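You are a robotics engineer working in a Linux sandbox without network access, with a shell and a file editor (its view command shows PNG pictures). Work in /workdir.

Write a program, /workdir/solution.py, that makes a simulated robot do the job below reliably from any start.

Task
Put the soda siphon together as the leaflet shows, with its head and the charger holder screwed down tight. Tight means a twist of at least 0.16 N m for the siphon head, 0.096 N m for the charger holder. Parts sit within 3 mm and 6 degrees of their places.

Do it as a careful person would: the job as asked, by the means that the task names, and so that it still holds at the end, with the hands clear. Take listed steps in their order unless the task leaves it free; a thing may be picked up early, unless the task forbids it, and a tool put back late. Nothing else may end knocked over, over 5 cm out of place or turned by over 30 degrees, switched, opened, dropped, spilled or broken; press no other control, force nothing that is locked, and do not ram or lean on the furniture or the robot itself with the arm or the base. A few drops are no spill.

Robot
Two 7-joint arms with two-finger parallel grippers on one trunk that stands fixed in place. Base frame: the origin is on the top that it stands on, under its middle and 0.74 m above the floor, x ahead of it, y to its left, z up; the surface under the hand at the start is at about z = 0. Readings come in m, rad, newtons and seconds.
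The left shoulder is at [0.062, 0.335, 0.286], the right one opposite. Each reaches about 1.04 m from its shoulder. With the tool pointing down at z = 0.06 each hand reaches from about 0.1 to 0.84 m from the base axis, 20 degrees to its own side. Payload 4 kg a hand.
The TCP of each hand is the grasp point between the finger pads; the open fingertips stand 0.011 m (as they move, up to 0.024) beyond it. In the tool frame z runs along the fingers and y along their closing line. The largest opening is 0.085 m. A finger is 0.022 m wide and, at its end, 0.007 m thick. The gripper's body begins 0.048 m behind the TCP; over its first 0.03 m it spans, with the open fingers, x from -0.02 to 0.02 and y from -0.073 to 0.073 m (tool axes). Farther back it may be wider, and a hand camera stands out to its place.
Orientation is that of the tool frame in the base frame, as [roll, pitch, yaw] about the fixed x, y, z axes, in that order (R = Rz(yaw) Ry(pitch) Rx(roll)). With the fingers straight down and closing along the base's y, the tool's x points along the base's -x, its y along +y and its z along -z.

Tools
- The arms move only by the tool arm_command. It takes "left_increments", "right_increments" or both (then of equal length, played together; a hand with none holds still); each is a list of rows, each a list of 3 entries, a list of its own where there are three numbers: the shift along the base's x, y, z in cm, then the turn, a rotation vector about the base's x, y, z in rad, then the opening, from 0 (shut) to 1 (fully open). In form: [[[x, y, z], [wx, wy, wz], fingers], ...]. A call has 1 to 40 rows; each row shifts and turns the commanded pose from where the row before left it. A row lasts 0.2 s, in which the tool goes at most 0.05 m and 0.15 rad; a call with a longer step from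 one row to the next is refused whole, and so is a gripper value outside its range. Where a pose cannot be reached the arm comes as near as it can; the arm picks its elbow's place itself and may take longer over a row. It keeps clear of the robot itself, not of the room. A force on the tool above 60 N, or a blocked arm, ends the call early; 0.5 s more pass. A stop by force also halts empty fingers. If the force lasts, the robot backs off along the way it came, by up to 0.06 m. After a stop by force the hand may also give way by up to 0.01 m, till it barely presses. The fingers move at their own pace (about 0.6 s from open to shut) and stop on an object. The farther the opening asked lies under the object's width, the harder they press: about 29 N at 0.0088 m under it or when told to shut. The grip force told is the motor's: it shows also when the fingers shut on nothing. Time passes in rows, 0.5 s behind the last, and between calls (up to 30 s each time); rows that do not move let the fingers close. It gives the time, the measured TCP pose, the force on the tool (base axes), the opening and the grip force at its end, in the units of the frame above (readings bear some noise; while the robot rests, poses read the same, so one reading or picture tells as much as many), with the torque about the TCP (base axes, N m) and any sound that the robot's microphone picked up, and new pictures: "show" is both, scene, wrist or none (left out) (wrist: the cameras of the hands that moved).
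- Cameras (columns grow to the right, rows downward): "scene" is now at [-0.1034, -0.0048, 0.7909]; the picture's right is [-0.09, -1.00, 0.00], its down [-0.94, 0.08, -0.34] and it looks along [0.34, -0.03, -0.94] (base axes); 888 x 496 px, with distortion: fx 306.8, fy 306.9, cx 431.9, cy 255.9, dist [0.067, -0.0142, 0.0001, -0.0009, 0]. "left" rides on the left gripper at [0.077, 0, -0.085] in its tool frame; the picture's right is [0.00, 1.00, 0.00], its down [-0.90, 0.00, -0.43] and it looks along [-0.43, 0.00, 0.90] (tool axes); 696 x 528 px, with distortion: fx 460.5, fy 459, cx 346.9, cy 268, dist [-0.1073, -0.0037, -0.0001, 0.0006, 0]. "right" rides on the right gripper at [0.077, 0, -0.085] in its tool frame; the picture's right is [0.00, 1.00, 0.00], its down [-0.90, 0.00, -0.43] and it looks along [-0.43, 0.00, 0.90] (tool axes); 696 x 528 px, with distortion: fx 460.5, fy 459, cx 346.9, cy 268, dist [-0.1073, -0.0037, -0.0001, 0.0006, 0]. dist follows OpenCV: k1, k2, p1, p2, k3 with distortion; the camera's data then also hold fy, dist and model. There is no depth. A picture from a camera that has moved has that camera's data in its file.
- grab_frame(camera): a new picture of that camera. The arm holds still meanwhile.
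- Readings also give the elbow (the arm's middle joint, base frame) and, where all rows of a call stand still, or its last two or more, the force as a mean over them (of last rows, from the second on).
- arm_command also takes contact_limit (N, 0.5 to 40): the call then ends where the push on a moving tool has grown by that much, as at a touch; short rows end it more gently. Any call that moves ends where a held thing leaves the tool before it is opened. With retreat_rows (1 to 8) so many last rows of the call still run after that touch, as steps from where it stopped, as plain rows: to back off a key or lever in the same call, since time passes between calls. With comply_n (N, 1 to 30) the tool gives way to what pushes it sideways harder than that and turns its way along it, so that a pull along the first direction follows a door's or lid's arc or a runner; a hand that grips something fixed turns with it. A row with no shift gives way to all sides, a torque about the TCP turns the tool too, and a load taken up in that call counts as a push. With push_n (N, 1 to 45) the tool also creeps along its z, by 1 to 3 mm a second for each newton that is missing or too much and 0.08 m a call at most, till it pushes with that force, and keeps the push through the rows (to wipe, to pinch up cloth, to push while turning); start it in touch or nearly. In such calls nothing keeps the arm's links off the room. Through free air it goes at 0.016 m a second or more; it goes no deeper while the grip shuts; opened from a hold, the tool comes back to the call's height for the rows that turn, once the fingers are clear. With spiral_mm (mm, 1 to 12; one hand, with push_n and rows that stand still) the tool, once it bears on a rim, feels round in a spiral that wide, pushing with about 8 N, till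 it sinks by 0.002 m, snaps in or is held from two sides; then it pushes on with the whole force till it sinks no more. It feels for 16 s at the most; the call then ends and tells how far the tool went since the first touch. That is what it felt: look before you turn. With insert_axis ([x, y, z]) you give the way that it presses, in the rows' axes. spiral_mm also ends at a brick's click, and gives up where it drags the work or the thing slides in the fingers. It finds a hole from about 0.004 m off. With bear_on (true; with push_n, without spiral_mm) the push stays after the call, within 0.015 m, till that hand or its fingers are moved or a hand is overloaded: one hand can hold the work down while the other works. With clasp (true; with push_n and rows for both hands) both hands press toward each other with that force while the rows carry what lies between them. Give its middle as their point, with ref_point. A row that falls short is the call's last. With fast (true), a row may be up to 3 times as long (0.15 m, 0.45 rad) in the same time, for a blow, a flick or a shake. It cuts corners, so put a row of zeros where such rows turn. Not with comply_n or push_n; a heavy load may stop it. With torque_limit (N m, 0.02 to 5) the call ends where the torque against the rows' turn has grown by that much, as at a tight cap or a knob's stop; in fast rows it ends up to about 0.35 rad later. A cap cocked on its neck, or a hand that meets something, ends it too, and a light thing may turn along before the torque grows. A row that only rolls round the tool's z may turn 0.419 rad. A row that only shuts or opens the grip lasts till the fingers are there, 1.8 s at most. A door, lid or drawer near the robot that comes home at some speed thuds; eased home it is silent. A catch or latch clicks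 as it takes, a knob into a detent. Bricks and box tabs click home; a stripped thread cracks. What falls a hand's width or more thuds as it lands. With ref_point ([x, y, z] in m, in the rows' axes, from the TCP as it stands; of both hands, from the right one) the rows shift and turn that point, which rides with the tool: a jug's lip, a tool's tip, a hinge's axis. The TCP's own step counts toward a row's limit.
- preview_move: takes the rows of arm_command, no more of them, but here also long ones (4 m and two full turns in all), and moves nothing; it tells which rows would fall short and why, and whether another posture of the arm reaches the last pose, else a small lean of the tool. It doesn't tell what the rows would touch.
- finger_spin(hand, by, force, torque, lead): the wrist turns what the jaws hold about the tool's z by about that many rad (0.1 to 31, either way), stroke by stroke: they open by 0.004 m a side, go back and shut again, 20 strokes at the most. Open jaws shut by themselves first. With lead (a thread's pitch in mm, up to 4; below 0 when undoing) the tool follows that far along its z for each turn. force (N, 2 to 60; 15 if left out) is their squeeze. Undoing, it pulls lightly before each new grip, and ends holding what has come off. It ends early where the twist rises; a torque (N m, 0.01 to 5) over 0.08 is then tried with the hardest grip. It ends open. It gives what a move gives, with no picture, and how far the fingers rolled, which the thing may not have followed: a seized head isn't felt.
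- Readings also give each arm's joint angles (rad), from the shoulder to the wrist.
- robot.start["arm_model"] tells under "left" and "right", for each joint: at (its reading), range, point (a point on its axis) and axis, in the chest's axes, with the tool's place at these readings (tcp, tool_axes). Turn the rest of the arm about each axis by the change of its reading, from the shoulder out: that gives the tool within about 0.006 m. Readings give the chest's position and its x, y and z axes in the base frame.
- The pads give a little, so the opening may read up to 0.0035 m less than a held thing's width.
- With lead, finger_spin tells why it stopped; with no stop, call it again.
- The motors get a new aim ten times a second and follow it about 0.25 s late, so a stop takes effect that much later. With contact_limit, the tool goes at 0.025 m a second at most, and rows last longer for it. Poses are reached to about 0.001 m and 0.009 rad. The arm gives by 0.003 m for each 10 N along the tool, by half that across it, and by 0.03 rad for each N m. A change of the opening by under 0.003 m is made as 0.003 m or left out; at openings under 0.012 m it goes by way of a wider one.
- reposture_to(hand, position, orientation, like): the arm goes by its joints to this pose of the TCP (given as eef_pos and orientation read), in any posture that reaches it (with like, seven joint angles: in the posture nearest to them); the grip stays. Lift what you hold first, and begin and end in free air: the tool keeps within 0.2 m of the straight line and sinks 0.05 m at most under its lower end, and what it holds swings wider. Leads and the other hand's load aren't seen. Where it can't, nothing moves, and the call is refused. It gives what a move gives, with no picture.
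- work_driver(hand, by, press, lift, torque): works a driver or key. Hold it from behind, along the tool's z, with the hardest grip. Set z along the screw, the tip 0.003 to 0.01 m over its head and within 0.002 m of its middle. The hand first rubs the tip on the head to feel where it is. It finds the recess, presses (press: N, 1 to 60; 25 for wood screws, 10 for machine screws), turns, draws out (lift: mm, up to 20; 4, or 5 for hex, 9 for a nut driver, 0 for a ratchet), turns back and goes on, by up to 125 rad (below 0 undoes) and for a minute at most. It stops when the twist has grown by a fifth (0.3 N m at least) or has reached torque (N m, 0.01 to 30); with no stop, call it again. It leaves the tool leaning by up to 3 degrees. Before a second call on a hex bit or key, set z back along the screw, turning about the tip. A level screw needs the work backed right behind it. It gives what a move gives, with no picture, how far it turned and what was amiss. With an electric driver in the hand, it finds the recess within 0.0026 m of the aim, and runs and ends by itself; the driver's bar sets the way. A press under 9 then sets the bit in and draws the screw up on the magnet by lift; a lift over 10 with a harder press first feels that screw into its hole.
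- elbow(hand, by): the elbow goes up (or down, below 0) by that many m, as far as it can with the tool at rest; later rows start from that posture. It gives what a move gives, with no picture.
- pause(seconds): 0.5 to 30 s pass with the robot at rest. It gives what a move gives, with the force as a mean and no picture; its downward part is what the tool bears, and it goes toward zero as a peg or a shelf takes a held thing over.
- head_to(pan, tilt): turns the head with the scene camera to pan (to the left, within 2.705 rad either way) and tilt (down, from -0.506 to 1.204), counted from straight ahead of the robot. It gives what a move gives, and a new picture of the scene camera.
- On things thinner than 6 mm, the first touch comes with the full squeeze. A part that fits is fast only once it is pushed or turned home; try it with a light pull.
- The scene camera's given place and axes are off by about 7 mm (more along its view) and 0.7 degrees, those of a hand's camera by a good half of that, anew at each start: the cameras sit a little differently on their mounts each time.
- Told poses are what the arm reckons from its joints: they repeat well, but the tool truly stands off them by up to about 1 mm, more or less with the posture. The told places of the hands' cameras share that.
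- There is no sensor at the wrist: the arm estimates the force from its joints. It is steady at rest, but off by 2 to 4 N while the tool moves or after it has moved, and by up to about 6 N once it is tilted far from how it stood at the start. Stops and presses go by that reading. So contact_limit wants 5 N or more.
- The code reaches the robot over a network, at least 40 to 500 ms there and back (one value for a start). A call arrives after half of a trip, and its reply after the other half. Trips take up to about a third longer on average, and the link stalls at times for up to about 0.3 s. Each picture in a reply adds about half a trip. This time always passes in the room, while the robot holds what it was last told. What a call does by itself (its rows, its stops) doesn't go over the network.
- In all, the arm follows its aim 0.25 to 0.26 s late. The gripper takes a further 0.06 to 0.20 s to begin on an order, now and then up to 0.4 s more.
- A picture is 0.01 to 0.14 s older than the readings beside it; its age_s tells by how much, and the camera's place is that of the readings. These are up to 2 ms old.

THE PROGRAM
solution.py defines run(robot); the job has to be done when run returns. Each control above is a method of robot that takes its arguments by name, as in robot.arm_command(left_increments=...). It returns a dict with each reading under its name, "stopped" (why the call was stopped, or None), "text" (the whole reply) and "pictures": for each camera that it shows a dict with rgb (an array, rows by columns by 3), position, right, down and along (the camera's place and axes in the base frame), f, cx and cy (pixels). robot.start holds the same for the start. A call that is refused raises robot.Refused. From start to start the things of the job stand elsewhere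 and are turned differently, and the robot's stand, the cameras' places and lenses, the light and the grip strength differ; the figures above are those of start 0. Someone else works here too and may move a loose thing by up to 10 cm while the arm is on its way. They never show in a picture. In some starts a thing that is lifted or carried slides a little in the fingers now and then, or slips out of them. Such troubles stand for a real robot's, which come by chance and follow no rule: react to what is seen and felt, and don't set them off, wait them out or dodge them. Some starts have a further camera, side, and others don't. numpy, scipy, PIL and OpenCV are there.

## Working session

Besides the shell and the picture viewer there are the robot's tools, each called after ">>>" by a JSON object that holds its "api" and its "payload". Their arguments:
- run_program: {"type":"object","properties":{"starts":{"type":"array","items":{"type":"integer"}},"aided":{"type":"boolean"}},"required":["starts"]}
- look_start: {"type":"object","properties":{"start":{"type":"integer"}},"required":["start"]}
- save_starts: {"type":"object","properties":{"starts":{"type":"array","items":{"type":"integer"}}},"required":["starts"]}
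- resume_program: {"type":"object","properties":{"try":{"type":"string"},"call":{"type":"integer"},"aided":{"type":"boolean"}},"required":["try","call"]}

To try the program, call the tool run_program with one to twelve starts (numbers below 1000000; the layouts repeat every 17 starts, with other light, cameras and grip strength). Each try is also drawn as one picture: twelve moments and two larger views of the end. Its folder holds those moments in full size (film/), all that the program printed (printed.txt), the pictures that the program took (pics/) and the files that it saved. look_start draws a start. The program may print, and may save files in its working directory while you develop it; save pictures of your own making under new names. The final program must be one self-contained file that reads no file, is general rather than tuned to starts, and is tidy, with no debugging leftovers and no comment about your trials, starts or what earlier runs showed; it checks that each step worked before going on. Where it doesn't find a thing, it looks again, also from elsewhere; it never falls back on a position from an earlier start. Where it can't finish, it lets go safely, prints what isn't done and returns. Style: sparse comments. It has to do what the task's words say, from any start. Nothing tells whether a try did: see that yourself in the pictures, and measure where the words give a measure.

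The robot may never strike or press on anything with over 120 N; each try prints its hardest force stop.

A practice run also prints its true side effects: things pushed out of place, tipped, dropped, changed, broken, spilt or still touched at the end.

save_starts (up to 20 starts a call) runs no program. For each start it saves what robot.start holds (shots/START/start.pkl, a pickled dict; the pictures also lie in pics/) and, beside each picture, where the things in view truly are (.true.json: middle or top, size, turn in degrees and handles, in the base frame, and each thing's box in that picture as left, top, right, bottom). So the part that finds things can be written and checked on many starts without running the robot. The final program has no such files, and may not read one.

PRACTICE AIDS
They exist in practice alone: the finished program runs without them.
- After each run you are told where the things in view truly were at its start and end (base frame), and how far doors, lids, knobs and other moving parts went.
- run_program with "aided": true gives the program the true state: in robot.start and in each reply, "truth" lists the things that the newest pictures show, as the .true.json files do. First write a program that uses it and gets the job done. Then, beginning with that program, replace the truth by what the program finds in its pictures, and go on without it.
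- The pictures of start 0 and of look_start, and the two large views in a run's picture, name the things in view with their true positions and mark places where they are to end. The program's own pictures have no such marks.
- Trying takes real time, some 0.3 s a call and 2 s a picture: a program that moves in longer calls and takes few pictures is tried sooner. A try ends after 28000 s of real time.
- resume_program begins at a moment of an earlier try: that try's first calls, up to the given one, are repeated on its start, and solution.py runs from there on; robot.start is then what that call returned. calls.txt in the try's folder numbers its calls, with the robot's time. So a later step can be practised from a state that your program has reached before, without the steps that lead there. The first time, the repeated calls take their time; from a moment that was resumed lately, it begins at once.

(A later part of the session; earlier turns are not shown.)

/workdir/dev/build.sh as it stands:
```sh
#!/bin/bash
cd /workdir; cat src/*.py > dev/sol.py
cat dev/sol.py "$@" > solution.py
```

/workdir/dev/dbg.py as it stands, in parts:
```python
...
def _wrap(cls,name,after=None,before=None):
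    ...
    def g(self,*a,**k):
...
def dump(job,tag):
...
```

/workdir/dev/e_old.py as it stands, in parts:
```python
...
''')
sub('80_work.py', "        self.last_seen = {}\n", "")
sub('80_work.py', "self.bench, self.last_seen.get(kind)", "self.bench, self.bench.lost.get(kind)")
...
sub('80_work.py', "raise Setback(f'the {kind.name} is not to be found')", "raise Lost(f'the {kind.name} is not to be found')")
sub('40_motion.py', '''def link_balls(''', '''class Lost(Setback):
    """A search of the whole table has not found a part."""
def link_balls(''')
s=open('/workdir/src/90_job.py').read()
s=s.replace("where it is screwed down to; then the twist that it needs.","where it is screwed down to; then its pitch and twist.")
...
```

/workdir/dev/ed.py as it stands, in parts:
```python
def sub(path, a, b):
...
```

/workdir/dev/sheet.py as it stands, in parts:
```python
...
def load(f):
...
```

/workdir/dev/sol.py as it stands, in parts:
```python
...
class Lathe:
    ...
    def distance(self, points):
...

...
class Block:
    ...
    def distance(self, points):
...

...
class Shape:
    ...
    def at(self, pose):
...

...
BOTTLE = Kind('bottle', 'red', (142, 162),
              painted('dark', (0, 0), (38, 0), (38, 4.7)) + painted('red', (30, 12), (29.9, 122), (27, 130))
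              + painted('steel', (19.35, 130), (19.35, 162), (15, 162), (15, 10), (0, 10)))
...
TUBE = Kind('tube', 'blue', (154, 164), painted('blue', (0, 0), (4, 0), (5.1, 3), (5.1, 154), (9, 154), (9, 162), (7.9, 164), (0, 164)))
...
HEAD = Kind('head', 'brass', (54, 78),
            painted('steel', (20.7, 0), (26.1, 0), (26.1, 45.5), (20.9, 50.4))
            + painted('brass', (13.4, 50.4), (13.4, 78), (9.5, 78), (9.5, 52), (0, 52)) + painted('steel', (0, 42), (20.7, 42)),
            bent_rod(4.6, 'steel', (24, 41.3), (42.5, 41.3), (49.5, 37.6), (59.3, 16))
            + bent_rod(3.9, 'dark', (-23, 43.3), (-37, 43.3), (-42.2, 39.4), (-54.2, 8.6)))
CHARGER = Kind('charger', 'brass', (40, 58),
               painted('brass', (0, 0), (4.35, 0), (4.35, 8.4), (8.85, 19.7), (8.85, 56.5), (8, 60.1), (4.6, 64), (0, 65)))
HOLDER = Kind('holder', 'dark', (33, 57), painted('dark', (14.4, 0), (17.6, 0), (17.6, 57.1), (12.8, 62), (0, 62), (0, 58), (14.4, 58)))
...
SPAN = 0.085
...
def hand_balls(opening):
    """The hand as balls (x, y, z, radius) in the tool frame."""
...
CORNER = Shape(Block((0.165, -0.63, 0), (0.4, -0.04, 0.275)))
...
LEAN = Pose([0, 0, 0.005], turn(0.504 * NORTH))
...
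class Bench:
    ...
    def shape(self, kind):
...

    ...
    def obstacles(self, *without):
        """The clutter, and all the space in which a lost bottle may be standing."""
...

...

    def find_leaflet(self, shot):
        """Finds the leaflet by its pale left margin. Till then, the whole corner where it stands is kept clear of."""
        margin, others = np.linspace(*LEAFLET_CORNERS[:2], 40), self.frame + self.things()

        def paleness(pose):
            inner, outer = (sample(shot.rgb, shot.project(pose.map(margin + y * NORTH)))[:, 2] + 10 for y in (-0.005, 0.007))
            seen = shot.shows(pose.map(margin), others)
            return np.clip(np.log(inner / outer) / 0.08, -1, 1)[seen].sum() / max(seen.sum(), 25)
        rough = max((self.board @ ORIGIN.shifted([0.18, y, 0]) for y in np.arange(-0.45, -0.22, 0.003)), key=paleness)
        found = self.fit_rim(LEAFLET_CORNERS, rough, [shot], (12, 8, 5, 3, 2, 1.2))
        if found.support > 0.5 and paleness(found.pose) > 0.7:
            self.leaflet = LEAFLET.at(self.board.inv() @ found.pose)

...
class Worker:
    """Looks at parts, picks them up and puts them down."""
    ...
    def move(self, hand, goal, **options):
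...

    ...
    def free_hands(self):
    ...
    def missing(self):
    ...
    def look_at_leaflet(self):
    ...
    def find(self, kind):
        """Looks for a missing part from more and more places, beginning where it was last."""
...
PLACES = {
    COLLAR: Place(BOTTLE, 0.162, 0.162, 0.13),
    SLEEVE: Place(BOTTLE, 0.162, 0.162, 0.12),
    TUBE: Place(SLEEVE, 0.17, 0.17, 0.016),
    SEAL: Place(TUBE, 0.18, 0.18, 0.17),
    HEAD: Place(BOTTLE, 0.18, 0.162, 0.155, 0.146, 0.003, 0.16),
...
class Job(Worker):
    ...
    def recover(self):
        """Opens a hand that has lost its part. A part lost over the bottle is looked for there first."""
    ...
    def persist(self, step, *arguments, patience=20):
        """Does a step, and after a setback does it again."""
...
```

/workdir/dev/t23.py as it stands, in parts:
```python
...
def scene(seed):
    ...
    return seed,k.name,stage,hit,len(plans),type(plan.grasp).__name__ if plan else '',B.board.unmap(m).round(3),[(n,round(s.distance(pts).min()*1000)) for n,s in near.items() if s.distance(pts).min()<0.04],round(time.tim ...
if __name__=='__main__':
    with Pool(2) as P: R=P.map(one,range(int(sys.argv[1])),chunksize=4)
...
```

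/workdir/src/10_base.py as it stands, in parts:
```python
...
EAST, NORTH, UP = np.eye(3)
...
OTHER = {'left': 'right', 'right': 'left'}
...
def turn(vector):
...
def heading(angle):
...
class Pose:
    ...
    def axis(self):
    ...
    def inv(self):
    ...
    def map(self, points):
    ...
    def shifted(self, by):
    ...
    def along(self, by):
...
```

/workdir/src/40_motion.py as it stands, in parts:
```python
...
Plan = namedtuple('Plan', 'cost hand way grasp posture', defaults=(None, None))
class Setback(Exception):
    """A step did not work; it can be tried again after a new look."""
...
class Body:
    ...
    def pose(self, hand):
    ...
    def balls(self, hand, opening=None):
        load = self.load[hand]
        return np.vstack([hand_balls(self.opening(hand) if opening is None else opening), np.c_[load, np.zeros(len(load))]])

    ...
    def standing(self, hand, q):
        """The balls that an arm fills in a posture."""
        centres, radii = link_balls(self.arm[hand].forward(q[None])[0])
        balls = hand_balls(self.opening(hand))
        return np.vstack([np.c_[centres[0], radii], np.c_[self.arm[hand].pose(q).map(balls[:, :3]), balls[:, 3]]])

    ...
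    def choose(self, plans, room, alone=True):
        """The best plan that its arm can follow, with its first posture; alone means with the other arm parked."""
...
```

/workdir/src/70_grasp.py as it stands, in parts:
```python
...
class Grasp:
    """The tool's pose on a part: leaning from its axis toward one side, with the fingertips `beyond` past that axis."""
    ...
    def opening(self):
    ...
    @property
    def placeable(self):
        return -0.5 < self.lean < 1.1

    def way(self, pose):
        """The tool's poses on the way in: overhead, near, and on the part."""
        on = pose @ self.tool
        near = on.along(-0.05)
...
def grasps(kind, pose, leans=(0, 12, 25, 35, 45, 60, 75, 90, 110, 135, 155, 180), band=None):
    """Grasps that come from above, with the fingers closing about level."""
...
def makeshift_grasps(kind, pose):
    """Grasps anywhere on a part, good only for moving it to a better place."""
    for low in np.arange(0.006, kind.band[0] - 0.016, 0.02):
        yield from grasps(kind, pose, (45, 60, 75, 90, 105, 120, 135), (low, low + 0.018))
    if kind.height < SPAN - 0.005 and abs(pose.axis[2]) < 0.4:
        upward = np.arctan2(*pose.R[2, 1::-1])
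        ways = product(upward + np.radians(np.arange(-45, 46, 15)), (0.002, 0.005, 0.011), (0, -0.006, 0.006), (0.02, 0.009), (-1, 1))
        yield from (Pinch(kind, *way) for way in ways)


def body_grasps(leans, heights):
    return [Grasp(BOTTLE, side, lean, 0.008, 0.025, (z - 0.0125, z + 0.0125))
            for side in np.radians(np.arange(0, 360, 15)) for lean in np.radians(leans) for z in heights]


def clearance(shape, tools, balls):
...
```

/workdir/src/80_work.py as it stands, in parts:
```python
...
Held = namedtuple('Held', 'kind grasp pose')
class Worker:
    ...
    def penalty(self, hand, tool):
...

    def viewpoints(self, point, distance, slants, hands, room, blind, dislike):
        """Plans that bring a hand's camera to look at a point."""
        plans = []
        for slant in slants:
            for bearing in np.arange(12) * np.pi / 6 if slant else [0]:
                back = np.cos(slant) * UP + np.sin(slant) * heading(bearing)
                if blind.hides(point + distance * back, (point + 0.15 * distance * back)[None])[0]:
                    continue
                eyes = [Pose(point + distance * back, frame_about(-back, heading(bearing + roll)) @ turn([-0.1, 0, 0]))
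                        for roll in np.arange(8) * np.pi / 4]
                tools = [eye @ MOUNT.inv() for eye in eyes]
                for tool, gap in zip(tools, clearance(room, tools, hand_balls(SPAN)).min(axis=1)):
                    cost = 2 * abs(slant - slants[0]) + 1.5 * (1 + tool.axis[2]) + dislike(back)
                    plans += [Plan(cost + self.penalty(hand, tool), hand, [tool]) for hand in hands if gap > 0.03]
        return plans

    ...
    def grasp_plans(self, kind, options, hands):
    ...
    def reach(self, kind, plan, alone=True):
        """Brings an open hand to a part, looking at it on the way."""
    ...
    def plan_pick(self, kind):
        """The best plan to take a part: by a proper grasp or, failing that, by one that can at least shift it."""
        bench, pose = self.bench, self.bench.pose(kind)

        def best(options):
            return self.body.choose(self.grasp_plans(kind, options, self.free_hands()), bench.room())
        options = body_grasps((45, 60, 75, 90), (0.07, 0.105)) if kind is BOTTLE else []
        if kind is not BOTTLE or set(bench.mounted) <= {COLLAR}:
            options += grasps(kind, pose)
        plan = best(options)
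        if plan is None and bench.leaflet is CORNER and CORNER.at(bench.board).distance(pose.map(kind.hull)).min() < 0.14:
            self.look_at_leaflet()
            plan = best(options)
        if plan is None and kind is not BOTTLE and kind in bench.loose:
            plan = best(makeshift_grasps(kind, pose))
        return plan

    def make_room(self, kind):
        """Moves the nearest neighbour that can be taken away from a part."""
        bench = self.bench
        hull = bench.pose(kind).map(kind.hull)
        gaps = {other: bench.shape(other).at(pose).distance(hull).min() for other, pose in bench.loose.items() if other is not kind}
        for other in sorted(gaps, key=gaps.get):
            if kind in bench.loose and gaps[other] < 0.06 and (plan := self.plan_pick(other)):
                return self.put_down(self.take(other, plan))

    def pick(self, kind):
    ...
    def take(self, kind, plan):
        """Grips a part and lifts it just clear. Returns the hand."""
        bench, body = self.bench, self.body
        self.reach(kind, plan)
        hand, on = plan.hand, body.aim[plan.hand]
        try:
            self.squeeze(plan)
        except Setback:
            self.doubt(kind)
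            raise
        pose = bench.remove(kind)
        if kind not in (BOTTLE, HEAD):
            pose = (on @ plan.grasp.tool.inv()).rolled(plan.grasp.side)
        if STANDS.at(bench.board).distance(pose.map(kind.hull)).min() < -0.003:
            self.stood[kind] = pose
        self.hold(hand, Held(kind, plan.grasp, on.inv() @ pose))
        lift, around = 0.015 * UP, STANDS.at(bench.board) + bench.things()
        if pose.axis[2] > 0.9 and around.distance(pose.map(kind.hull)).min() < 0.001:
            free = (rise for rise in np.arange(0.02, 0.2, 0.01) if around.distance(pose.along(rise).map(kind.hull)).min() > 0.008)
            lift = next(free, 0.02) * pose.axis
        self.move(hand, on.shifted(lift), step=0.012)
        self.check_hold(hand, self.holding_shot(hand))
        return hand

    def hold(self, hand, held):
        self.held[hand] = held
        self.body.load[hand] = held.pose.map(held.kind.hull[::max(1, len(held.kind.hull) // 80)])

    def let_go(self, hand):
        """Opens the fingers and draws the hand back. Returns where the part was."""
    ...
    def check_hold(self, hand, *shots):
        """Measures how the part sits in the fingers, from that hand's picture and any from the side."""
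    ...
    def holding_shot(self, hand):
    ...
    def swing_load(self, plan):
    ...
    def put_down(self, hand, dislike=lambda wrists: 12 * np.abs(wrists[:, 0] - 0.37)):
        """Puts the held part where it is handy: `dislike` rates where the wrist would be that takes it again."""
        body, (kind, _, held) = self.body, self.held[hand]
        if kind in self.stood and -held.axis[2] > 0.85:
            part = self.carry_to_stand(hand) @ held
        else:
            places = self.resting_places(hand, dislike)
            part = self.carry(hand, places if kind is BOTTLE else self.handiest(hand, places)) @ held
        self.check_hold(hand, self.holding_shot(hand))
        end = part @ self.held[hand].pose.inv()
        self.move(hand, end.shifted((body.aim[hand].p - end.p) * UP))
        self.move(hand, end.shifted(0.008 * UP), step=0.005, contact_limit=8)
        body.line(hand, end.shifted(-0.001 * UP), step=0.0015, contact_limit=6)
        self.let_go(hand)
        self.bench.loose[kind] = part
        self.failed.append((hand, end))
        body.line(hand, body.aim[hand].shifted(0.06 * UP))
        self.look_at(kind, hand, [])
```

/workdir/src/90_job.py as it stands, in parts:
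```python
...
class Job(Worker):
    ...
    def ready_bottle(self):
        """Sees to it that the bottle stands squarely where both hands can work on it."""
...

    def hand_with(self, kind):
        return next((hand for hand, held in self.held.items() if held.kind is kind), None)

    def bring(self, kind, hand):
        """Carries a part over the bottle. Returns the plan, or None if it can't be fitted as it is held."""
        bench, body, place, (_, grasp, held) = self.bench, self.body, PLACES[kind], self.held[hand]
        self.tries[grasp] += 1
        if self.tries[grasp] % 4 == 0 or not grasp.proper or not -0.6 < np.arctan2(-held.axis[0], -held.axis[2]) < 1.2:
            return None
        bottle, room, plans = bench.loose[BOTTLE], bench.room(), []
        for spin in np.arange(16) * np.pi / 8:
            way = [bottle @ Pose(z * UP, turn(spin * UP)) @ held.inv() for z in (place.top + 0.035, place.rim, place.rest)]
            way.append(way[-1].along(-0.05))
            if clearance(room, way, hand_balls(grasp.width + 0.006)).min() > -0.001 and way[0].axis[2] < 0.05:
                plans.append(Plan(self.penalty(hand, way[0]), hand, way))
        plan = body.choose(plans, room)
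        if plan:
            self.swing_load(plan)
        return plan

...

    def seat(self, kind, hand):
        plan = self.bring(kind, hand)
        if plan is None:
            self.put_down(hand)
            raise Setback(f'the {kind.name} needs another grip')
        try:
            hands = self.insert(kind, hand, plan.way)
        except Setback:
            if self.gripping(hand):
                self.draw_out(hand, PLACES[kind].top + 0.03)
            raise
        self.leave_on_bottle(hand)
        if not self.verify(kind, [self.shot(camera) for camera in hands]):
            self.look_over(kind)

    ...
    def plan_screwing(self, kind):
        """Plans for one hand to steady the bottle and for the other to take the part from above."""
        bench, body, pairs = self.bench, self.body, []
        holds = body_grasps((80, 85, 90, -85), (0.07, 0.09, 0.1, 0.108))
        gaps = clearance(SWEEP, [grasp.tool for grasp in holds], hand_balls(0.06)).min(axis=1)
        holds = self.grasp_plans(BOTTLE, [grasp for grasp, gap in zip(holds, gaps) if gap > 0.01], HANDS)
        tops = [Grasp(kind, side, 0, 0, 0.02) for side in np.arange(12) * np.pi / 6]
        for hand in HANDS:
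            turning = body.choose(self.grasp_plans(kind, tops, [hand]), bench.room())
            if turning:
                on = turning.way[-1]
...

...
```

```bash
cd /workdir; cat > /tmp/e.py <<'EOF'
from ed import sub
sub('70_grasp.py','''    def placeable(self):
        return -0.5 < self.lean < 1.1
''','''    def placeable(self):
        """Whether the grasp will do for fitting the part. A tube taken by its shaft goes by way of the other hand."""
        if self.kind is TUBE:
            return abs(self.lean) < 0.65 if self.proper else 0.06 < self.band[1] < 0.13 and abs(np.cos(self.lean)) < 0.6
        return -0.5 < self.lean < 1.1
''')
sub('70_grasp.py','''    """Grasps anywhere on a part, good only for moving it to a better place."""''','''    """Grasps anywhere on a part, good only for getting it out of where it is."""''')
sub('40_motion.py','''np.c_[load, np.zeros(len(load))]])''','''np.c_[load, np.full(len(load), 0.001)]])''')
sub('40_motion.py','''        balls = hand_balls(self.opening(hand))
        return np.vstack([np.c_[centres[0], radii]''','''        balls = self.balls(hand)
        return np.vstack([np.c_[centres[0], radii]''')
sub('80_work.py','''            options += grasps(kind, pose)
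        plan = best(options)
''','''            options += grasps(kind, pose)
        if kind is TUBE and pose.axis[2] < 0.8:
            options += makeshift_grasps(kind, pose)
        plan = best(options)
''')
sub('80_work.py','''        hull = bench.pose(kind).map(kind.hull)
        gaps = {other: bench.shape(other).at(pose).distance(hull).min() for other, pose in bench.loose.items() if other is not kind}
''','''        hull, others = bench.pose(kind).map(kind.hull), bench.loose.keys() - {kind, TUBE, CHARGER}
        gaps = {other: bench.shape(other).at(bench.pose(other)).distance(hull).min() for other in others}
''')
sub('80_work.py','''        """Grips a part and lifts it just clear. Returns the hand."""
        bench, body = self.bench, self.body
        self.reach(kind, plan)
''','''        """Grips a part, where it lies or in the other hand, and lifts it just clear. Returns the hand."""
        bench, body, giver = self.bench, self.body, self.hand_with(kind)
        self.reach(kind, plan, alone=not giver)
''')
sub('80_work.py','''        self.hold(hand, Held(kind, plan.grasp, on.inv() @ pose))
        lift,''','''        self.hold(hand, Held(kind, plan.grasp, on.inv() @ pose))
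        if giver:
            self.let_go(giver)
        lift,''')
sub('80_work.py','''    def hold(self, hand, held):
''','''    def hand_over(self, giver):
        """Holds a part upright for the other hand to take it from above. Returns that hand."""
        bench, body, (kind, _, held) = self.bench, self.body, self.held[giver]
        room, balls, plans = bench.room(), body.balls(giver), []
        for x, y, z, spin in product((0.28, 0.36, 0.44), (-0.15, 0, 0.15), (0.06, 0.13), np.arange(12) * np.pi / 6):
            tool = Pose([x, y, z], turn(spin * UP)) @ held.inv()
            way = [tool, tool.along(-0.05)]
            if clearance(room, way, balls).min() > 0.04:
                plans.append(Plan(5 * z + self.penalty(giver, tool), giver, way))
        offer = body.choose(plans, room)
        if offer is None:
            raise Setback(f'no place to hand the {kind.name} over')
        self.failed.append((giver, offer.way[0]))
        self.swing_load(offer)
        self.check_hold(giver, self.holding_shot(giver))
        bench.loose[kind] = body.pose(giver) @ self.held[giver].pose
        try:
            plan = body.choose(self.grasp_plans(kind, top_grasps(kind), [OTHER[giver]]), bench.room(), alone=False)
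            if plan is None:
                raise Setback(f'the other hand does not get at the {kind.name}')
            return self.take(kind, plan)
        finally:
            bench.loose.pop(kind, None)

    def hold(self, hand, held):
''')
sub('80_work.py','''    def viewpoints(self,''','''    def hand_with(self, kind):
        return next((hand for hand, held in self.held.items() if held.kind is kind), None)

    def viewpoints(self,''')
sub('90_job.py','''    def hand_with(self, kind):
        return next((hand for hand, held in self.held.items() if held.kind is kind), None)

''','')
sub('70_grasp.py','''def body_grasps(leans, heights):''','''def top_grasps(kind):
    return [Grasp(kind, side, 0, 0, 0.02) for side in np.arange(12) * np.pi / 6]


def body_grasps(leans, heights):''')
sub('90_job.py','''        tops = [Grasp(kind, side, 0, 0, 0.02) for side in np.arange(12) * np.pi / 6]
''','')
sub('90_job.py','self.grasp_plans(kind, tops, [hand])','self.grasp_plans(kind, top_grasps(kind), [hand])')
sub('90_job.py','''        if self.tries[grasp] % 4 == 0 or not grasp.proper or not -0.6 < np.arctan2(-held.axis[0], -held.axis[2]) < 1.2:
''','''        lean = np.arctan2(-held.axis[0], -held.axis[2])
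        if self.tries[grasp] % 4 == 0 or not (grasp.proper and grasp.placeable and -0.6 < lean < 1.2):
''')
sub('90_job.py','''    def seat(self, kind, hand):
        plan = self.bring(kind, hand)
''','''    def seat(self, kind, hand):
        grasp = self.held[hand].grasp
        if kind is TUBE and grasp.placeable and not grasp.proper:
            self.tries[grasp] += 1
            hand = self.hand_over(hand) if self.tries[grasp] < 4 else hand
        plan = self.bring(kind, hand)
''')
sub('80_work.py','places if kind is BOTTLE else self.handiest','places if kind in (BOTTLE, TUBE) else self.handiest')
EOF
PYTHONPATH=dev python3 /tmp/e.py; dev/build.sh dev/dbg.py dev/x2.py; cd dev; cat > t25.py <<'EOF'
from t23 import *
import traceback
class Done(Exception): pass
def go(seed):
    job,k,hit,run=scene(seed); B=job.bench; log=[]; t0=time.process_time()
    job.doubt=lambda kind:None; job.holding_shot=lambda h:None
    take,put=job.take,job.put_down
    def t(kind,plan): g=plan.grasp; log.append(f"{kind.name[:4]}{'P' if type(g) is Pinch else 'G' if g.proper else 'M'}{round(np.degrees(g.lean))}{plan.hand[0]}"); return take(kind,plan)
    def p(h,*a): put(h,*a); log.append('put')
    def ins(*a): raise Done
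    job.take,job.put_down,job.insert=t,p,ins; ok=False
    for i in range(6):
        try:
            job.ready_bottle(); job.seat(k,job.hand_with(k) or job.pick(k))
        except Done: ok=True; break
        except Setback as e: log.append(str(e)) if 'another' not in str(e) else 0
        except Exception as e: log.append(traceback.format_exc())
    return seed,k.name,ok,' '.join(log),round(time.process_time()-t0)
if __name__=='__main__':
    R=pickle.load(open('mc.pkl','rb')); seeds=[r[0] for r in R if r[1] in sys.argv[1:] or len(sys.argv)==1]
    with Pool(2) as P: out=P.map(go,seeds,chunksize=2)
    for r in out:
        if not r[2] or len(r[3].split())>5: print(*[str(x)[:200] for x in r])
    print(Counter((r[1],r[2]) for r in out),Counter(len(r[3].split()) for r in out),max(r[4] for r in out)); pickle.dump(out,open('mc2.pkl','wb'))
EOF
time python3 t25.py tube
```

```text
1 tube False tubeM-120l no place to hand the tube over no place to hand the tube over no place to hand the tube over put tubeM-90l no place to hand the tube over no place to hand the tube over 8
2 tube False tubeM-90l no place to hand the tube over no place to hand the tube over no place to hand the tube over put tubeM-75l no place to hand the tube over no place to hand the tube over 7
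10 tube False tubeM75l no place to hand the tube over no place to hand the tube over no place to hand the tube over put tubeM75l no place to hand the tube over no place to hand the tube over 7
11 tube False tubeM90r no place to hand the tube over no place to hand the tube over no place to hand the tube over put tubeM75r no place to hand the tube over no place to hand the tube over 8
19 tube False tubeM90l no place to hand the tube over no place to hand the tube over no place to hand the tube over put tubeM75l no place to hand the tube over no place to hand the tube over 8
20 tube False tubeM-75r no place to hand the tube over no place to hand the tube over no place to hand the tube over put tubeM75l no place to hand the tube over no place to hand the tube over 8
28 tube False tubeM-75l no place to hand the tube over no place to hand the tube over no place to hand the tube over put tubeM-75l no place to hand the tube over no place to hand the tube over 7
29 tube False tubeM75l no place to hand the tube over no place to hand the tube over no place to hand the tube over put tubeM75l no place to hand the tube over no place to hand the tube over 7
37 tube False tubeM-75r no place to hand the tube over no place to hand the tube over no place to hand the tube over put tubeM-60l no place to hand the tube over no place to hand the tube over 9
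38 tube False tubeM75l no place to hand the tube over no place to hand the tube over no place to hand the tube over put tubeM75l no place to hand the tube over no place to hand the tube over 7
46 tube False tubeM-75r no place to hand the tube over no place to hand the tube over no place to hand the tube over put tubeM-90l no place to hand the tube over no place to hand the tube over 8
47 tube False tubeM-75r no place to hand the tube over no place to hand the tube over no place to hand the tube over put tubeM-90l no place to hand the tube over no place to hand the tube over 8
55 tube False tubeM-90l no place to hand the tube over no place to hand the tube over no place to hand the tube over put tubeM-75l no place to hand the tube over no place to hand the tube over 7
56 tube False tubeM-90l no place to hand the tube over no place to hand the tube over no place to hand the tube over put tubeM-75r no place to hand the tube over no place to hand the tube over 7
64 tube False tubeM-75r no place to hand the tube over no place to hand the tube over no place to hand the tube over put tubeM-90r no place to hand the tube over no place to hand the tube over 7
65 tube False tubeM60r no place to hand the tube over no place to hand the tube over no place to hand the tube over put tubeM75r no place to hand the tube over no place to hand the tube over 7
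73 tube False tubeM-60r no place to hand the tube over no place to hand the tube over no place to hand the tube over put tubeM-90l no place to hand the tube over no place to hand the tube over 7
74 tube False tubeM-90l no place to hand the tube over no place to hand the tube over no place to hand the tube over put tubeM-60l no place to hand the tube over no place to hand the tube over 7
82 tube False tubeM-75r no place to hand the tube over no place to hand the tube over no place to hand the tube over put tubeM-75r no place to hand the tube over no place to hand the tube over 7
83 tube False tubeM-120l no place to hand the tube over no place to hand the tube over no place to hand the tube over put tubeM90r no place to hand the tube over no place to hand the tube over 8
91 tube False tubeM60l no place to hand the tube over no place to hand the tube over no place to hand the tube over put tubeM75l no place to hand the tube over no place to hand the tube over 9
92 tube False tubeM-75r no place to hand the tube over no place to hand the tube over no place to hand the tube over put tubeM-75l no place to hand the tube over no place to hand the tube over 8
100 tube False tubeM-75r no place to hand the tube over no place to hand the tube over no place to hand the tube over put tubeM-90r no place to hand the tube over no place to hand the tube over 7
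101 tube False tubeM90l no place to hand the tube over no place to hand the tube over no place to hand the tube over put tubeM75l no place to hand the tube over no place to hand the tube over 7
109 tube False tubeM-90l no place to hand the tube over no place to hand the tube over no place to hand the tube over put tubeM-90l no place to hand the tube over no place to hand the tube over 7
110 tube False tubeM75l no place to hand the tube over no place to hand the tube over no place to hand the tube over put tubeM75l no place to hand the tube over no place to hand the tube over 7
118 tube False tubeM90r no place to hand the tube over no place to hand the tube over no place to hand the tube over put tubeM75r no place to hand the tube over no place to hand the tube over 8
119 tube False tubeM60r no place to hand the tube over no place to hand the tube over no place to hand the tube over put tubeM75r no place to hand the tube over no place to hand the tube over 7
127 tube False tubeM-60l no place to hand the tube over no place to hand the tube over no place to hand the tube over put tubeM-75l no place to hand the tube over no place to hand the tube over 7
128 tube False tubeM-90r put tubeM-90r no place to hand the tube over no place to hand the tube over no place to hand the tube over put tubeM-90l no place to hand the tube over 12
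136 tube False tubeM75l no place to hand the tube over no place to hand the tube over no place to hand the tube over put tubeM75l no place to hand the tube over no place to hand the tube over 7
137 tube False tubeM-90l no place to hand the tube over no place to hand the tube over no place to hand the tube over put tubeM-60l no place to hand the tube over no place to hand the tube over 8
145 tube False tubeM-90r no place to hand the tube over no place to hand the tube over no place to hand the tube over put tubeM-75l no place to hand the tube over no place to hand the tube over 8
146 tube False tubeM60l no place to hand the tube over no place to hand the tube over no place to hand the tube over put tubeM60l no place to hand the tube over no place to hand the tube over 9
154 tube False tubeM60l no place to hand the tube over no place to hand the tube over no place to hand the tube over put tubeM75l no place to hand the tube over no place to hand the tube over 8
155 tube False tubeM-60l no place to hand the tube over no place to hand the tube over no place to hand the tube over put tubeM-75l no place to hand the tube over no place to hand the tube over 7
163 tube False tubeM-90l no place to hand the tube over no place to hand the tube over no place to hand the tube over put tubeM-75l no place to hand the tube over no place to hand the tube over 7
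164 tube False tubeM60r no place to hand the tube over no place to hand the tube over no place to hand the tube over put tubeM75l no place to hand the tube over no place to hand the tube over 7
172 tube False tubeM60l no place to hand the tube over no place to hand the tube over no place to hand the tube over put tubeM60l no place to hand the tube over no place to hand the tube over 8
173 tube False tubeM-90r no place to hand the tube over no place to hand the tube over no place to hand the tube over put tubeM-90l no place to hand the tube over no place to hand the tube over 8
181 tube False tubeM60r no place to hand the tube over no place to hand the tube over no place to hand the tube over put tubeM60r no place to hand the tube over no place to hand the tube over 8
182 tube False tubeM75l no place to hand the tube over no place to hand the tube over no place to hand the tube over put tubeM75l no place to hand the tube over no place to hand the tube over 7
190 tube False tubeM90l no place to hand the tube over no place to hand the tube over no place to hand the tube over put tubeM75l no place to hand the tube over no place to hand the tube over 8
191 tube False tubeM-90l no place to hand the tube over no place to hand the tube over no place to hand the tube over put tubeM-90l no place to hand the tube over no place to hand the tube over 7
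199 tube False tubeM90r no place to hand the tube over no place to hand the tube over no place to hand the tube over put tubeM90r no place to hand the tube over no place to hand the tube over 8
200 tube False tubeM60r no place to hand the tube over no place to hand the tube over no place to hand the tube over put tubeM75r no place to hand the tube over no place to hand the tube over 7
208 tube False tubeM-60r no place to hand the tube over no place to hand the tube over no place to hand the tube over put tubeM75l no place to hand the tube over no place to hand the tube over 8
209 tube False tubeM75l no place to hand the tube over no place to hand the tube over no place to hand the tube over put tubeM75l no place to hand the tube over no place to hand the tube over 8
217 tube False tubeM-60l no place to hand the tube over no place to hand the tube over no place to hand the tube over put tubeM75r no place to hand the tube over no place to hand the tube over 8
218 tube False tubeM60l no place to hand the tube over no place to hand the tube over no place to hand the tube over put tubeM75l no place to hand the tube over no place to hand the tube over 9
226 tube False tubeM45r put tubeM60r no place to hand the tube over no place to hand the tube over no place to hand the tube over put tubeM75r no place to hand the tube over 12
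227 tube False tubeM75l no place to hand the tube over no place to hand the tube over no place to hand the tube over put tubeM75l no place to hand the tube over no place to hand the tube over 7
235 tube False tubeM-75l no place to hand the tube over no place to hand the tube over no place to hand the tube over put tubeM-75l no place to hand the tube over no place to hand the tube over 7
236 tube False tubeM120r no place to hand the tube over no place to hand the tube over no place to hand the tube over put tubeM-75l no place to hand the tube over no place to hand the tube over 10
244 tube False tubeM-90l no place to hand the tube over no place to hand the tube over no place to hand the tube over put tubeM-75l no place to hand the tube over no place to hand the tube over 8
245 tube False tubeM90l no place to hand the tube over no place to hand the tube over no place to hand the tube over put tubeM75l no place to hand the tube over no place to hand the tube over 7
253 tube False tubeM-90l no place to hand the tube over no place to hand the tube over no place to hand the tube over put tubeM-75l no place to hand the tube over no place to hand the tube over 7
254 tube False tubeM-120l no place to hand the tube over no place to hand the tube over no place to hand the tube over put tubeM-75l no place to hand the tube over no place to hand the tube over 8
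262 tube False tubeM-75r no place to hand the tube over no place to hand the tube over no place to hand the tube over put tubeM-75r no place to hand the tube over no place to hand the tube over 8
263 tube False tubeM-75l no place to hand the tube over no place to hand the tube over no place to hand the tube over put tubeM-75l no place to hand the tube over no place to hand the tube over 7
271 tube False tubeM75l no place to hand the tube over no place to hand the tube over no place to hand the tube over put tubeM75l no place to hand the tube over no place to hand the tube over 7
272 tube False bottM45l put the tube is out of reach tubeM90l no place to hand the tube over no place to hand the tube over no place to hand the tube over put tubeM90l no place to hand the tube over 15
280 tube False tubeM75l no place to hand the tube over no place to hand the tube over no place to hand the tube over put tubeM75l no place to hand the tube over no place to hand the tube over 7
281 tube False tubeM-90r no place to hand the tube over no place to hand the tube over no place to hand the tube over put tubeM-90l no place to hand the tube over no place to hand the tube over 7
289 tube False tubeM75l no place to hand the tube over no place to hand the tube over no place to hand the tube over put tubeM75l no place to hand the tube over no place to hand the tube over 7
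290 tube False tubeM75r no place to hand the tube over no place to hand the tube over no place to hand the tube over put tubeM75r no place to hand the tube over no place to hand the tube over 7
298 tube False tubeM90l no place to hand the tube over no place to hand the tube over no place to hand the tube over put tubeM75l no place to hand the tube over no place to hand the tube over 7
299 tube False tubeM-90l no place to hand the tube over no place to hand the tube over no place to hand the tube over put tubeM-90l no place to hand the tube over no place to hand the tube over 7
307 tube False tubeM-90l no place to hand the tube over no place to hand the tube over no place to hand the tube over put tubeM-75l no place to hand the tube over no place to hand the tube over 7
308 tube False tubeM-90l no place to hand the tube over no place to hand the tube over no place to hand the tube over put tubeM-75l no place to hand the tube over no place to hand the tube over 7
316 tube False tubeG90r put tubeM75r no place to hand the tube over no place to hand the tube over no place to hand the tube over put tubeM75r no place to hand the tube over 10
317 tube False tubeM75l no place to hand the tube over no place to hand the tube over no place to hand the tube over put tubeM75l no place to hand the tube over no place to hand the tube over 7
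325 tube False tubeM60r no place to hand the tube over no place to hand the tube over no place to hand the tube over put tubeM75r no place to hand the tube over no place to hand the tube over 7
326 tube False tubeM90l no place to hand the tube over no place to hand the tube over no place to hand the tube over put tubeM75l no place to hand the tube over no place to hand the tube over 7
334 tube False tubeM75l no place to hand the tube over no place to hand the tube over no place to hand the tube over put tubeM75l no place to hand the tube over no place to hand the tube over 7
335 tube False tubeM-60l no place to hand the tube over no place to hand the tube over no place to hand the tube over put tubeM-75l no place to hand the tube over no place to hand the tube over 6
343 tube False tubeM60l no place to hand the tube over no place to hand the tube over no place to hand the tube over put tubeM60l no place to hand the tube over no place to hand the tube over 7
344 tube False tubeM-120r no place to hand the tube over no place to hand the tube over no place to hand the tube over put tubeM75l no place to hand the tube over no place to hand the tube over 7
352 tube False tubeM90l no place to hand the tube over no place to hand the tube over no place to hand the tube over put tubeM75l no place to hand the tube over no place to hand the tube over 7
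353 tube False tubeM60r no place to hand the tube over no place to hand the tube over no place to hand the tube over put tubeM60r no place to hand the tube over no place to hand the tube over 6
Counter({('tube', False): 80}) Counter({38: 76, 33: 3, 39: 1}) 15
real	5m16.433s
user	10m9.001s
sys	0m12.035s
```

```bash
cd /workdir; sed -i 's/if clearance(room, way, balls).min() > 0.04:/if clearance(room, way, balls).min() > 0.03:/' src/80_work.py; dev/build.sh dev/dbg.py dev/x2.py; cd dev; time python3 t25.py tube | tail -14
```

```text
83 tube True tubeM-120l no place to hand the tube over no place to hand the tube over no place to hand the tube over put tubeM90r tubeG0l 9
100 tube True tubeM-75r the other hand does not get at the tube tubeG0l 5
127 tube True tubeM-60l the other hand does not get at the tube the other hand does not get at the tube the other hand does not get at the tube put tubeM-60l tubeG0r 9
154 tube True tubeM60l the other hand does not get at the tube the other hand does not get at the tube tubeG0r 6
155 tube True tubeM-60l the other hand does not get at the tube the other hand does not get at the tube the other hand does not get at the tube put tubeM75r tubeG0l 9
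208 tube True tubeM-60r the other hand does not get at the tube the other hand does not get at the tube the other hand does not get at the tube put tubeM-75r tubeG0l 10
217 tube True tubeM-60l the other hand does not get at the tube the other hand does not get at the tube the other hand does not get at the tube put tubeM75r tubeG0l 10
236 tube True tubeM120r no place to hand the tube over no place to hand the tube over no place to hand the tube over put tubeM-75l tubeG0r 10
254 tube True tubeM-120l no place to hand the tube over no place to hand the tube over no place to hand the tube over put tubeM-75l tubeG0r 8
272 tube True bottM45l put the tube is out of reach tubeM90l tubeG0r 12
326 tube True tubeM90l the other hand does not get at the tube tubeG0r 13
335 tube True tubeM-60l the other hand does not get at the tube the other hand does not get at the tube the other hand does not get at the tube put tubeM75r tubeG0l 9
344 tube True tubeM-120r no place to hand the tube over no place to hand the tube over no place to hand the tube over put tubeM75l tubeG0r 8
Counter({('tube', True): 79, ('tube', False): 1}) Counter({2: 58, 11: 6, 25: 5, 31: 5, 4: 3, 48: 1, 20: 1, 10: 1}) 27/workdir/dev/sol.py:1395: UserWarning: Gimbal lock detected. Setting third angle to zero since it is not possible to uniquely determine all angles.
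  self.body.travel(plan.hand, plan.posture, self.bench.room())
/workdir/dev/sol.py:498: UserWarning: Gimbal lock detected. Setting third angle to zero since it is not possible to uniquely determine all angles.
  reply = getattr(self.robot, name)(**arguments)
/workdir/dev/sol.py:1395: UserWarning: Gimbal lock detected. Setting third angle to zero since it is not possible to uniquely determine all angles.
  self.body.travel(plan.hand, plan.posture, self.bench.room())
/workdir/dev/sol.py:498: UserWarning: Gimbal lock detected. Setting third angle to zero since it is not possible to uniquely determine all angles.
  reply = getattr(self.robot, name)(**arguments)
/workdir/dev/sol.py:1376: UserWarning: Gimbal lock detected. Setting third angle to zero since it is not possible to uniquely determine all angles.
  body.travel(hand, body.parked(hand), room)
/workdir/dev/sol.py:1376: UserWarning: Gimbal lock detected. Setting third angle to zero since it is not possible to uniquely determine all angles.
  body.travel(hand, body.parked(hand), room)
/workdir/dev/sol.py:663: UserWarning: Gimbal lock detected. Setting third angle to zero since it is not possible to uniquely determine all angles.
  self.swing_to(hand, via)
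/workdir/dev/sol.py:1379: UserWarning: Gimbal lock detected. Setting third angle to zero since it is not possible to uniquely determine all angles.
  body.travel(arm, body.parked(arm), room)
/workdir/dev/sol.py:663: UserWarning: Gimbal lock detected. Setting third angle to zero since it is not possible to uniquely determine all angles.
  self.swing_to(hand, via)

real	3m51.696s
user	7m31.400s
sys	0m6.594s
```

```bash
cd /workdir; sed -i 's/0.06 < self.band\[1\] < 0.13 and abs(np.cos(self.lean)) < 0.6/0.06 < self.band[1] < 0.13 and abs(np.cos(self.lean)) < 0.3/' src/70_grasp.py; dev/build.sh dev/dbg.py dev/x2.py; cd dev; sed -i 's/if not r\[2\] or len(r\[3\].split())>5/if not r[2] or len(r[3].split())>7/' t25.py; (time python3 -W ignore t25.py > mc2.txt) 2>&1 | grep real; cut -c1-220 mc2.txt | tail -30
```

```text
Still running in the background as job /tmp/bash_jobs.1000/8dbaabb37899 (pid 2611).
```

```bash
cat /tmp/bash_jobs.1000/8dbaabb37899/stdout
```

```text
real	12m8.964s
20 tube True tubeM-75r the other hand does not get at the tube tubeG0l 5
37 tube True tubeM-75r the other hand does not get at the tube tubeG0l 5
64 tube True tubeM-75r the other hand does not get at the tube tubeG0l 5
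65 tube True tubeM-75r the other hand does not get at the tube tubeG0l 5
74 tube True tubeM-90l the other hand does not get at the tube tubeG0r 25
83 tube True tubeM75r put tubeM105r no clear way for the right arm no clear way for the right arm no clear way for the right arm put tubeM105r tubeG0l 109
100 tube True tubeM-75r the other hand does not get at the tube tubeG0l 5
132 holder True holdG35r no clear way for the right arm holdG35r no clear way for the right arm 85
139 charger False the charger is out of reach the charger is out of reach the charger is out of reach the charger is out of reach the charger is out of reach the charger is out of reach 5
151 collar True bottG0l put the collar is out of reach collG25l 5
181 tube True tubeM90l the other hand does not get at the tube tubeG0r 7
208 tube True tubeM-75r the other hand does not get at the tube tubeG0l 5
210 head True headG60l no clear way for the left arm no clear way for the left arm 36
247 charger False the charger is out of reach the charger is out of reach the charger is out of reach the charger is out of reach the charger is out of reach the charger is out of reach 5
256 charger False the charger is out of reach the charger is out of reach the charger is out of reach the charger is out of reach the charger is out of reach the charger is out of reach 5
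265 charger True holdG60r put the charger is out of reach charG45r 13
272 tube True bottM45l put the tube is out of reach tubeM90l tubeG0r 12
324 sleeve True sleeG-75r put sleeG0l no clear way for the right arm sleeG0l 12
326 tube True tubeM90l the other hand does not get at the tube tubeG0r 14
328 charger False the charger is out of reach the charger is out of reach the charger is out of reach the charger is out of reach the charger is out of reach the charger is out of reach 5
341 seal True headG60r put the seal is out of reach sealG12r 17
Counter({('tube', True): 80, ('holder', True): 80, ('sleeve', True): 40, ('head', True): 40, ('collar', True): 40, ('seal', True): 40, ('charger', True): 36, ('charger', False): 4}) Counter({1: 175, 3: 95, 2: 59, 4: 10, 
```

```bash
cd /workdir; cat > dev/x7.py <<'EOF'

_pp=Worker.plan_pick; _FORCED=set(); _RNG=np.random.default_rng()
def _plan_pick(self,kind):
    if kind in (HOLDER,CHARGER,HEAD) and kind not in _FORCED and kind in self.bench.loose and self.bench.pose(kind).axis[2]<0.5:
        _FORCED.add(kind); opts=list(makeshift_grasps(kind,self.bench.pose(kind)))
        if kind is CHARGER or _RNG.random()<0.5: opts=[g for g in opts if type(g) is Pinch] or opts
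        plan=self.body.choose(self.grasp_plans(kind,opts,self.free_hands()),self.bench.room())
        print('FORCED',kind.name,plan and (type(plan.grasp).__name__,plan.grasp.band,plan.grasp.contact))
        if plan: return plan
    return _pp(self,kind)
Worker.plan_pick=_plan_pick
def _lay(job,kind):
    hand=job.pick(kind); b=job.body; B=job.bench; held=job.held[hand].pose; plans=[]
    for i in range(200):
        spot=B.board.map([_RNG.uniform(-0.1,0.1),_RNG.uniform(-0.3,0.3),0.02]); part=Pose(spot,turn(0.6*heading(_RNG.uniform(0,6.28)))@turn(_RNG.uniform(0,6.28)*UP))
        if B.obstacles().distance(part.map(np.linspace(0,1.5*kind.height,8)[:,None]*UP)*[1,1,0]+0.02*UP).min()>0.06 and clearance(B.room(),[part@held.inv()],hand_balls(SPAN)).min()>0.01:
            plans.append(Plan(0,hand,[(part@held.inv()).shifted(0.12*UP),part@held.inv()]))
    plan=b.choose(plans[:30],B.room()); job.swing_load(plan); job.move(hand,plan.way[1],step=0.02)
    B.lost[kind]=job.let_go(hand).p; job.stood.pop(kind,None); print('LAID',kind.name)
def _fl(self,r,shot): print('LEAFLET',self.leaflet is not CORNER and (self.board@self.leaflet.pieces[0][1]@LEAN.inv()).map([0.0965,0,0]))
_wrap(Bench,'find_leaflet',_fl)
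def _assemble(self):
    self.persist(self.survey, patience=3)
    for kind in self.missing():
        with suppress(Setback): self.find(kind)
    self.look_at_leaflet()
    for kind in PLACES:
        if kind in (TUBE,CHARGER):
            try: _lay(self,kind)
            except Setback as e: print('lay failed',e); self.recover()
        self.persist(self.fit_part, kind)
Job.assemble=_assemble
EOF
dev/build.sh dev/dbg.py dev/x2.py dev/x7.py; python3 -c "import solution"
```

```text
(no output)
```

>>> {"api": "run_program", "payload": {"starts": [141,142,143,144]}}

```text
start 141: the program ran to its end; ended at 1293 s after 559 calls; force stops 0; side effects: none; picture: runs/031_start141/film.png
truly, at the start (base frame, m): siphon bottle middle [0.211, -0.356, 0.09], turned 99.0 degrees; neck collar middle [0.227, -0.031, 0.015], turned 71.0 degrees; level sleeve middle [0.156, -0.199, 0.025], turned -160.0 degrees; riser tube middle [0.337, 0.132, 0.091], turned -90.0 degrees; rubber seal middle [0.236, 0.146, 0.014], turned 103.0 degrees; soda charger middle [0.432, -0.387, 0.042], turned -114.0 degrees; siphon head middle [0.306, -0.27, 0.034], turned -94.0 degrees; charger holder middle [0.265, -0.483, 0.027], turned -84.0 degrees; siphon leaflet middle [0.637, -0.51, 0.133], turned -90.0 degrees; green work board middle [0.357, -0.128, 0.035], turned -90.0 degrees
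truly, at the end (base frame, m): siphon bottle middle [0.36, 0.012, 0.09], turned 97.0 degrees; neck collar middle [0.36, 0.012, 0.145], turned 46.0 degrees; siphon head middle [0.357, 0.012, 0.194], turned 178.0 degrees; charger holder middle [0.36, 0.012, 0.248], turned -93.0 degrees
[0.359 0.012 0.281] None t 1130.7
    inspect holder [ -2.8   0.4 215.9] tilt 0.5 spin 0 sup 0.73
   spin 1 None 6.283 3 tcp [0.359 0.013 0.279] None t 1164.8
    inspect holder [ -0.2   0.2 214.2] tilt 0.6 spin 0 sup 0.73
   spin 1 None 6.283 3 tcp [0.359 0.012 0.277] None t 1199.0
    inspect holder [  0.1   0.1 212.2] tilt 0.6 spin 0 sup 0.72
   spin 1 None 6.283 3 tcp [0.359 0.011 0.275] None t 1233.1
    inspect holder [  0.1  -0.2 210.1] tilt 0.6 spin 0 sup 0.71
   spin 1 the twist at the wrist rose to the torque asked for 0.035 2 tcp [0.359 0.012 0.275] None t 1245.9
    inspect holder [ -0.2   0.1 210. ] tilt 0.6 spin 0 sup 0.75
   spin 1 the twist at the wrist rose to the torque asked for 0.035 2 tcp [0.358 0.012 0.276] None t 1259.1
    inspect holder [  0.1  -0.  210.3] tilt 0.6 spin 0 sup 0.72
    inspect holder [  0.    0.2 208.2] tilt 0.1 spin 0 sup 0.70
    presence holder 0.93
DUMP holder 1287.8 calls 555
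The siphon is put together, with head and charger holder tight.

start 142: the program ran to its end; ended at 1086 s after 528 calls; force stops 0; side effects: none; picture: runs/031_start142/film.png
truly, at the start (base frame, m): siphon bottle middle [0.24, 0.043, 0.09], turned 167.0 degrees; neck collar middle [0.109, -0.156, 0.006], turned -129.0 degrees; level sleeve middle [0.214, -0.111, 0.034], turned 155.0 degrees; riser tube middle [0.287, 0.182, 0.091], turned -90.0 degrees; rubber seal middle [0.098, 0.027, 0.005], turned 22.0 degrees; soda charger middle [0.367, -0.366, 0.042], turned 93.0 degrees; siphon head middle [0.224, -0.228, 0.034], turned -134.0 degrees; charger holder middle [0.248, -0.454, 0.027], turned 56.0 degrees; siphon leaflet middle [0.582, -0.39, 0.133], turned -91.0 degrees; green work board middle [0.307, -0.078, 0.035], turned -90.0 degrees
truly, at the end (base frame, m): siphon bottle middle [0.239, 0.045, 0.09], turned 168.0 degrees; neck collar middle [0.239, 0.044, 0.145], turned -108.0 degrees; level sleeve middle [0.239, 0.045, 0.154], turned 175.0 degrees; siphon head middle [0.241, 0.042, 0.194], turned -65.0 degrees; charger holder middle [0.239, 0.045, 0.248], turned -130.0 degrees
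 0.0 spare 0.02 cost 0.1 t 900.7
    inspect holder [ -0.7  -0.2 217.5] tilt 0.1 spin 0 sup 0.75
   spin 1 None 6.283 3 tcp [0.239 0.045 0.282] None t 934.0
    inspect holder [  2.5   0.3 215.4] tilt 0.1 spin 0 sup 0.68
   spin 1 None 6.283 4 tcp [0.239 0.045 0.28 ] None t 969.8
    inspect holder [ -0.3  -0.  213.5] tilt 0.1 spin 0 sup 0.69
   spin 1 None 6.283 4 tcp [0.24  0.045 0.279] None t 1005.5
    inspect holder [  0.4   0.1 211.4] tilt 0.0 spin -0 sup 0.69
   spin 1 the twist at the wrist rose to the torque asked for 5.62 5 tcp [0.239 0.045 0.278] None t 1048.5
    inspect holder [ -0.1  -0.4 209.2] tilt 0.1 spin -0 sup 0.68
   spin 1 the twist at the wrist rose to the torque asked for 0.035 2 tcp [0.239 0.045 0.278] None t 1061.0
    inspect holder [ -0.2  -0.1 209.4] tilt 0.0 spin -0 sup 0.67
    inspect holder [  0.3  -0.3 208.6] tilt 0.2 spin -0 sup 0.75
    presence holder 0.98
DUMP holder 1082.1 calls 525
The siphon is put together, with head and charger holder tight.

start 143: the program ran to its end; ended at 1132 s after 562 calls; force stops 0; side effects: none; picture: runs/031_start143/film.png
truly, at the start (base frame, m): siphon bottle middle [0.174, 0.041, 0.087], turned -140.0 degrees; neck collar middle [0.261, 0.375, 0.015], turned -35.0 degrees; level sleeve middle [0.305, 0.211, 0.034], turned -8.0 degrees; riser tube middle [0.337, 0.282, 0.091], turned -90.0 degrees; rubber seal middle [0.218, 0.298, 0.014], turned -73.0 degrees; soda charger middle [0.398, -0.308, 0.042], turned -32.0 degrees; siphon head middle [0.224, -0.102, 0.034], turned 36.0 degrees; charger holder middle [0.223, -0.356, 0.027], turned -136.0 degrees; green work board middle [0.357, 0.022, 0.035], turned -90.0 degrees; siphon leaflet middle [0.634, -0.255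, 0.133], turned -91.0 degrees
truly, at the end (base frame, m): siphon bottle middle [0.39, 0.021, 0.09], turned -146.0 degrees; neck collar middle [0.39, 0.02, 0.145], turned -14.0 degrees; siphon head middle [0.387, 0.021, 0.194], turned 174.0 degrees; charger holder middle [0.39, 0.021, 0.248], turned 147.0 degrees
9  0.022 0.281] None t 974.8
    inspect holder [  0.   -0.  215.3] tilt 0.0 spin -0 sup 0.68
   spin 1 None 6.283 4 tcp [0.39  0.022 0.279] None t 1008.7
    inspect holder [  0.1  -0.  213.6] tilt 0.0 spin -0 sup 0.67
   spin 1 None 6.283 4 tcp [0.39  0.022 0.278] None t 1042.6
    inspect holder [  0.2  -0.2 211.8] tilt 0.0 spin 0 sup 0.67
   spin 1 None 6.283 4 tcp [0.389 0.021 0.277] None t 1076.5
    inspect holder [ -0.1  -0.  209.8] tilt 0.0 spin -0 sup 0.65
   spin 1 the twist at the wrist rose to the torque asked for 0.017 2 tcp [0.389 0.021 0.277] None t 1089.1
    inspect holder [ -0.4   0.  209.7] tilt 0.0 spin 0 sup 0.64
   spin 1 the twist at the wrist rose to the torque asked for 0.017 2 tcp [0.39  0.021 0.278] None t 1101.9
    inspect holder [ -0.1  -0.3 209.8] tilt 0.0 spin -0 sup 0.62
    inspect holder [  0.2   0.5 208.3] tilt 0.2 spin -0 sup 0.62
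    presence holder 0.83
DUMP holder 1127.9 calls 559
The siphon is put together, with head and charger holder tight.

start 144: the program ran to its end; ended at 1109 s after 559 calls; force stops 0; side effects: none; picture: runs/031_start144/film.png
truly, at the start (base frame, m): siphon bottle middle [0.203, 0.223, 0.09], turned 13.0 degrees; neck collar middle [0.109, 0.006, 0.006], turned -148.0 degrees; level sleeve middle [0.179, 0.106, 0.034], turned 59.0 degrees; riser tube middle [0.287, 0.232, 0.091], turned -90.0 degrees; rubber seal middle [0.166, 0.303, 0.014], turned 92.0 degrees; soda charger middle [0.374, -0.279, 0.042], turned -167.0 degrees; siphon head middle [0.099, -0.22, 0.025], turned -93.0 degrees; charger holder middle [0.216, -0.161, 0.027], turned 69.0 degrees; green work board middle [0.307, -0.028, 0.035], turned -90.0 degrees
truly, at the end (base frame, m): siphon bottle middle [0.322, 0.019, 0.09], turned 1.0 degrees; neck collar middle [0.322, 0.019, 0.145], turned -59.0 degrees; siphon head middle [0.319, 0.018, 0.194], turned -162.0 degrees; charger holder middle [0.322, 0.019, 0.248], turned -96.0 degrees
1 0.021 0.28 ] None t 947.4
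    inspect holder [ -2.2  -1.3 215.7] tilt 0.2 spin -0 sup 0.74
   spin 1 None 6.283 4 tcp [0.321 0.02  0.279] None t 981.5
    inspect holder [  0.2  -0.5 213.8] tilt 0.2 spin -0 sup 0.75
   spin 1 None 6.283 4 tcp [0.32  0.02  0.277] None t 1015.8
    inspect holder [ -0.1   0.  212. ] tilt 0.2 spin -0 sup 0.74
   spin 1 None 6.283 4 tcp [0.323 0.02  0.275] None t 1049.8
    inspect holder [  0.3  -0.  210. ] tilt 0.2 spin -0 sup 0.73
   spin 1 the twist at the wrist rose to the torque asked for 0.017 2 tcp [0.323 0.02  0.276] None t 1062.7
    inspect holder [ -0.3   0.  210.1] tilt 0.2 spin -0 sup 0.72
   spin 1 the twist at the wrist rose to the torque asked for 0.035 2 tcp [0.323 0.019 0.276] None t 1075.7
    inspect holder [  0.1  -1.1 209.9] tilt 0.2 spin -0 sup 0.74
    inspect holder [ -0.1   0.2 208.4] tilt 0.5 spin -0 sup 0.73
    presence holder 0.91
DUMP holder 1103.8 calls 557
The siphon is put together, with head and charger holder tight.
```

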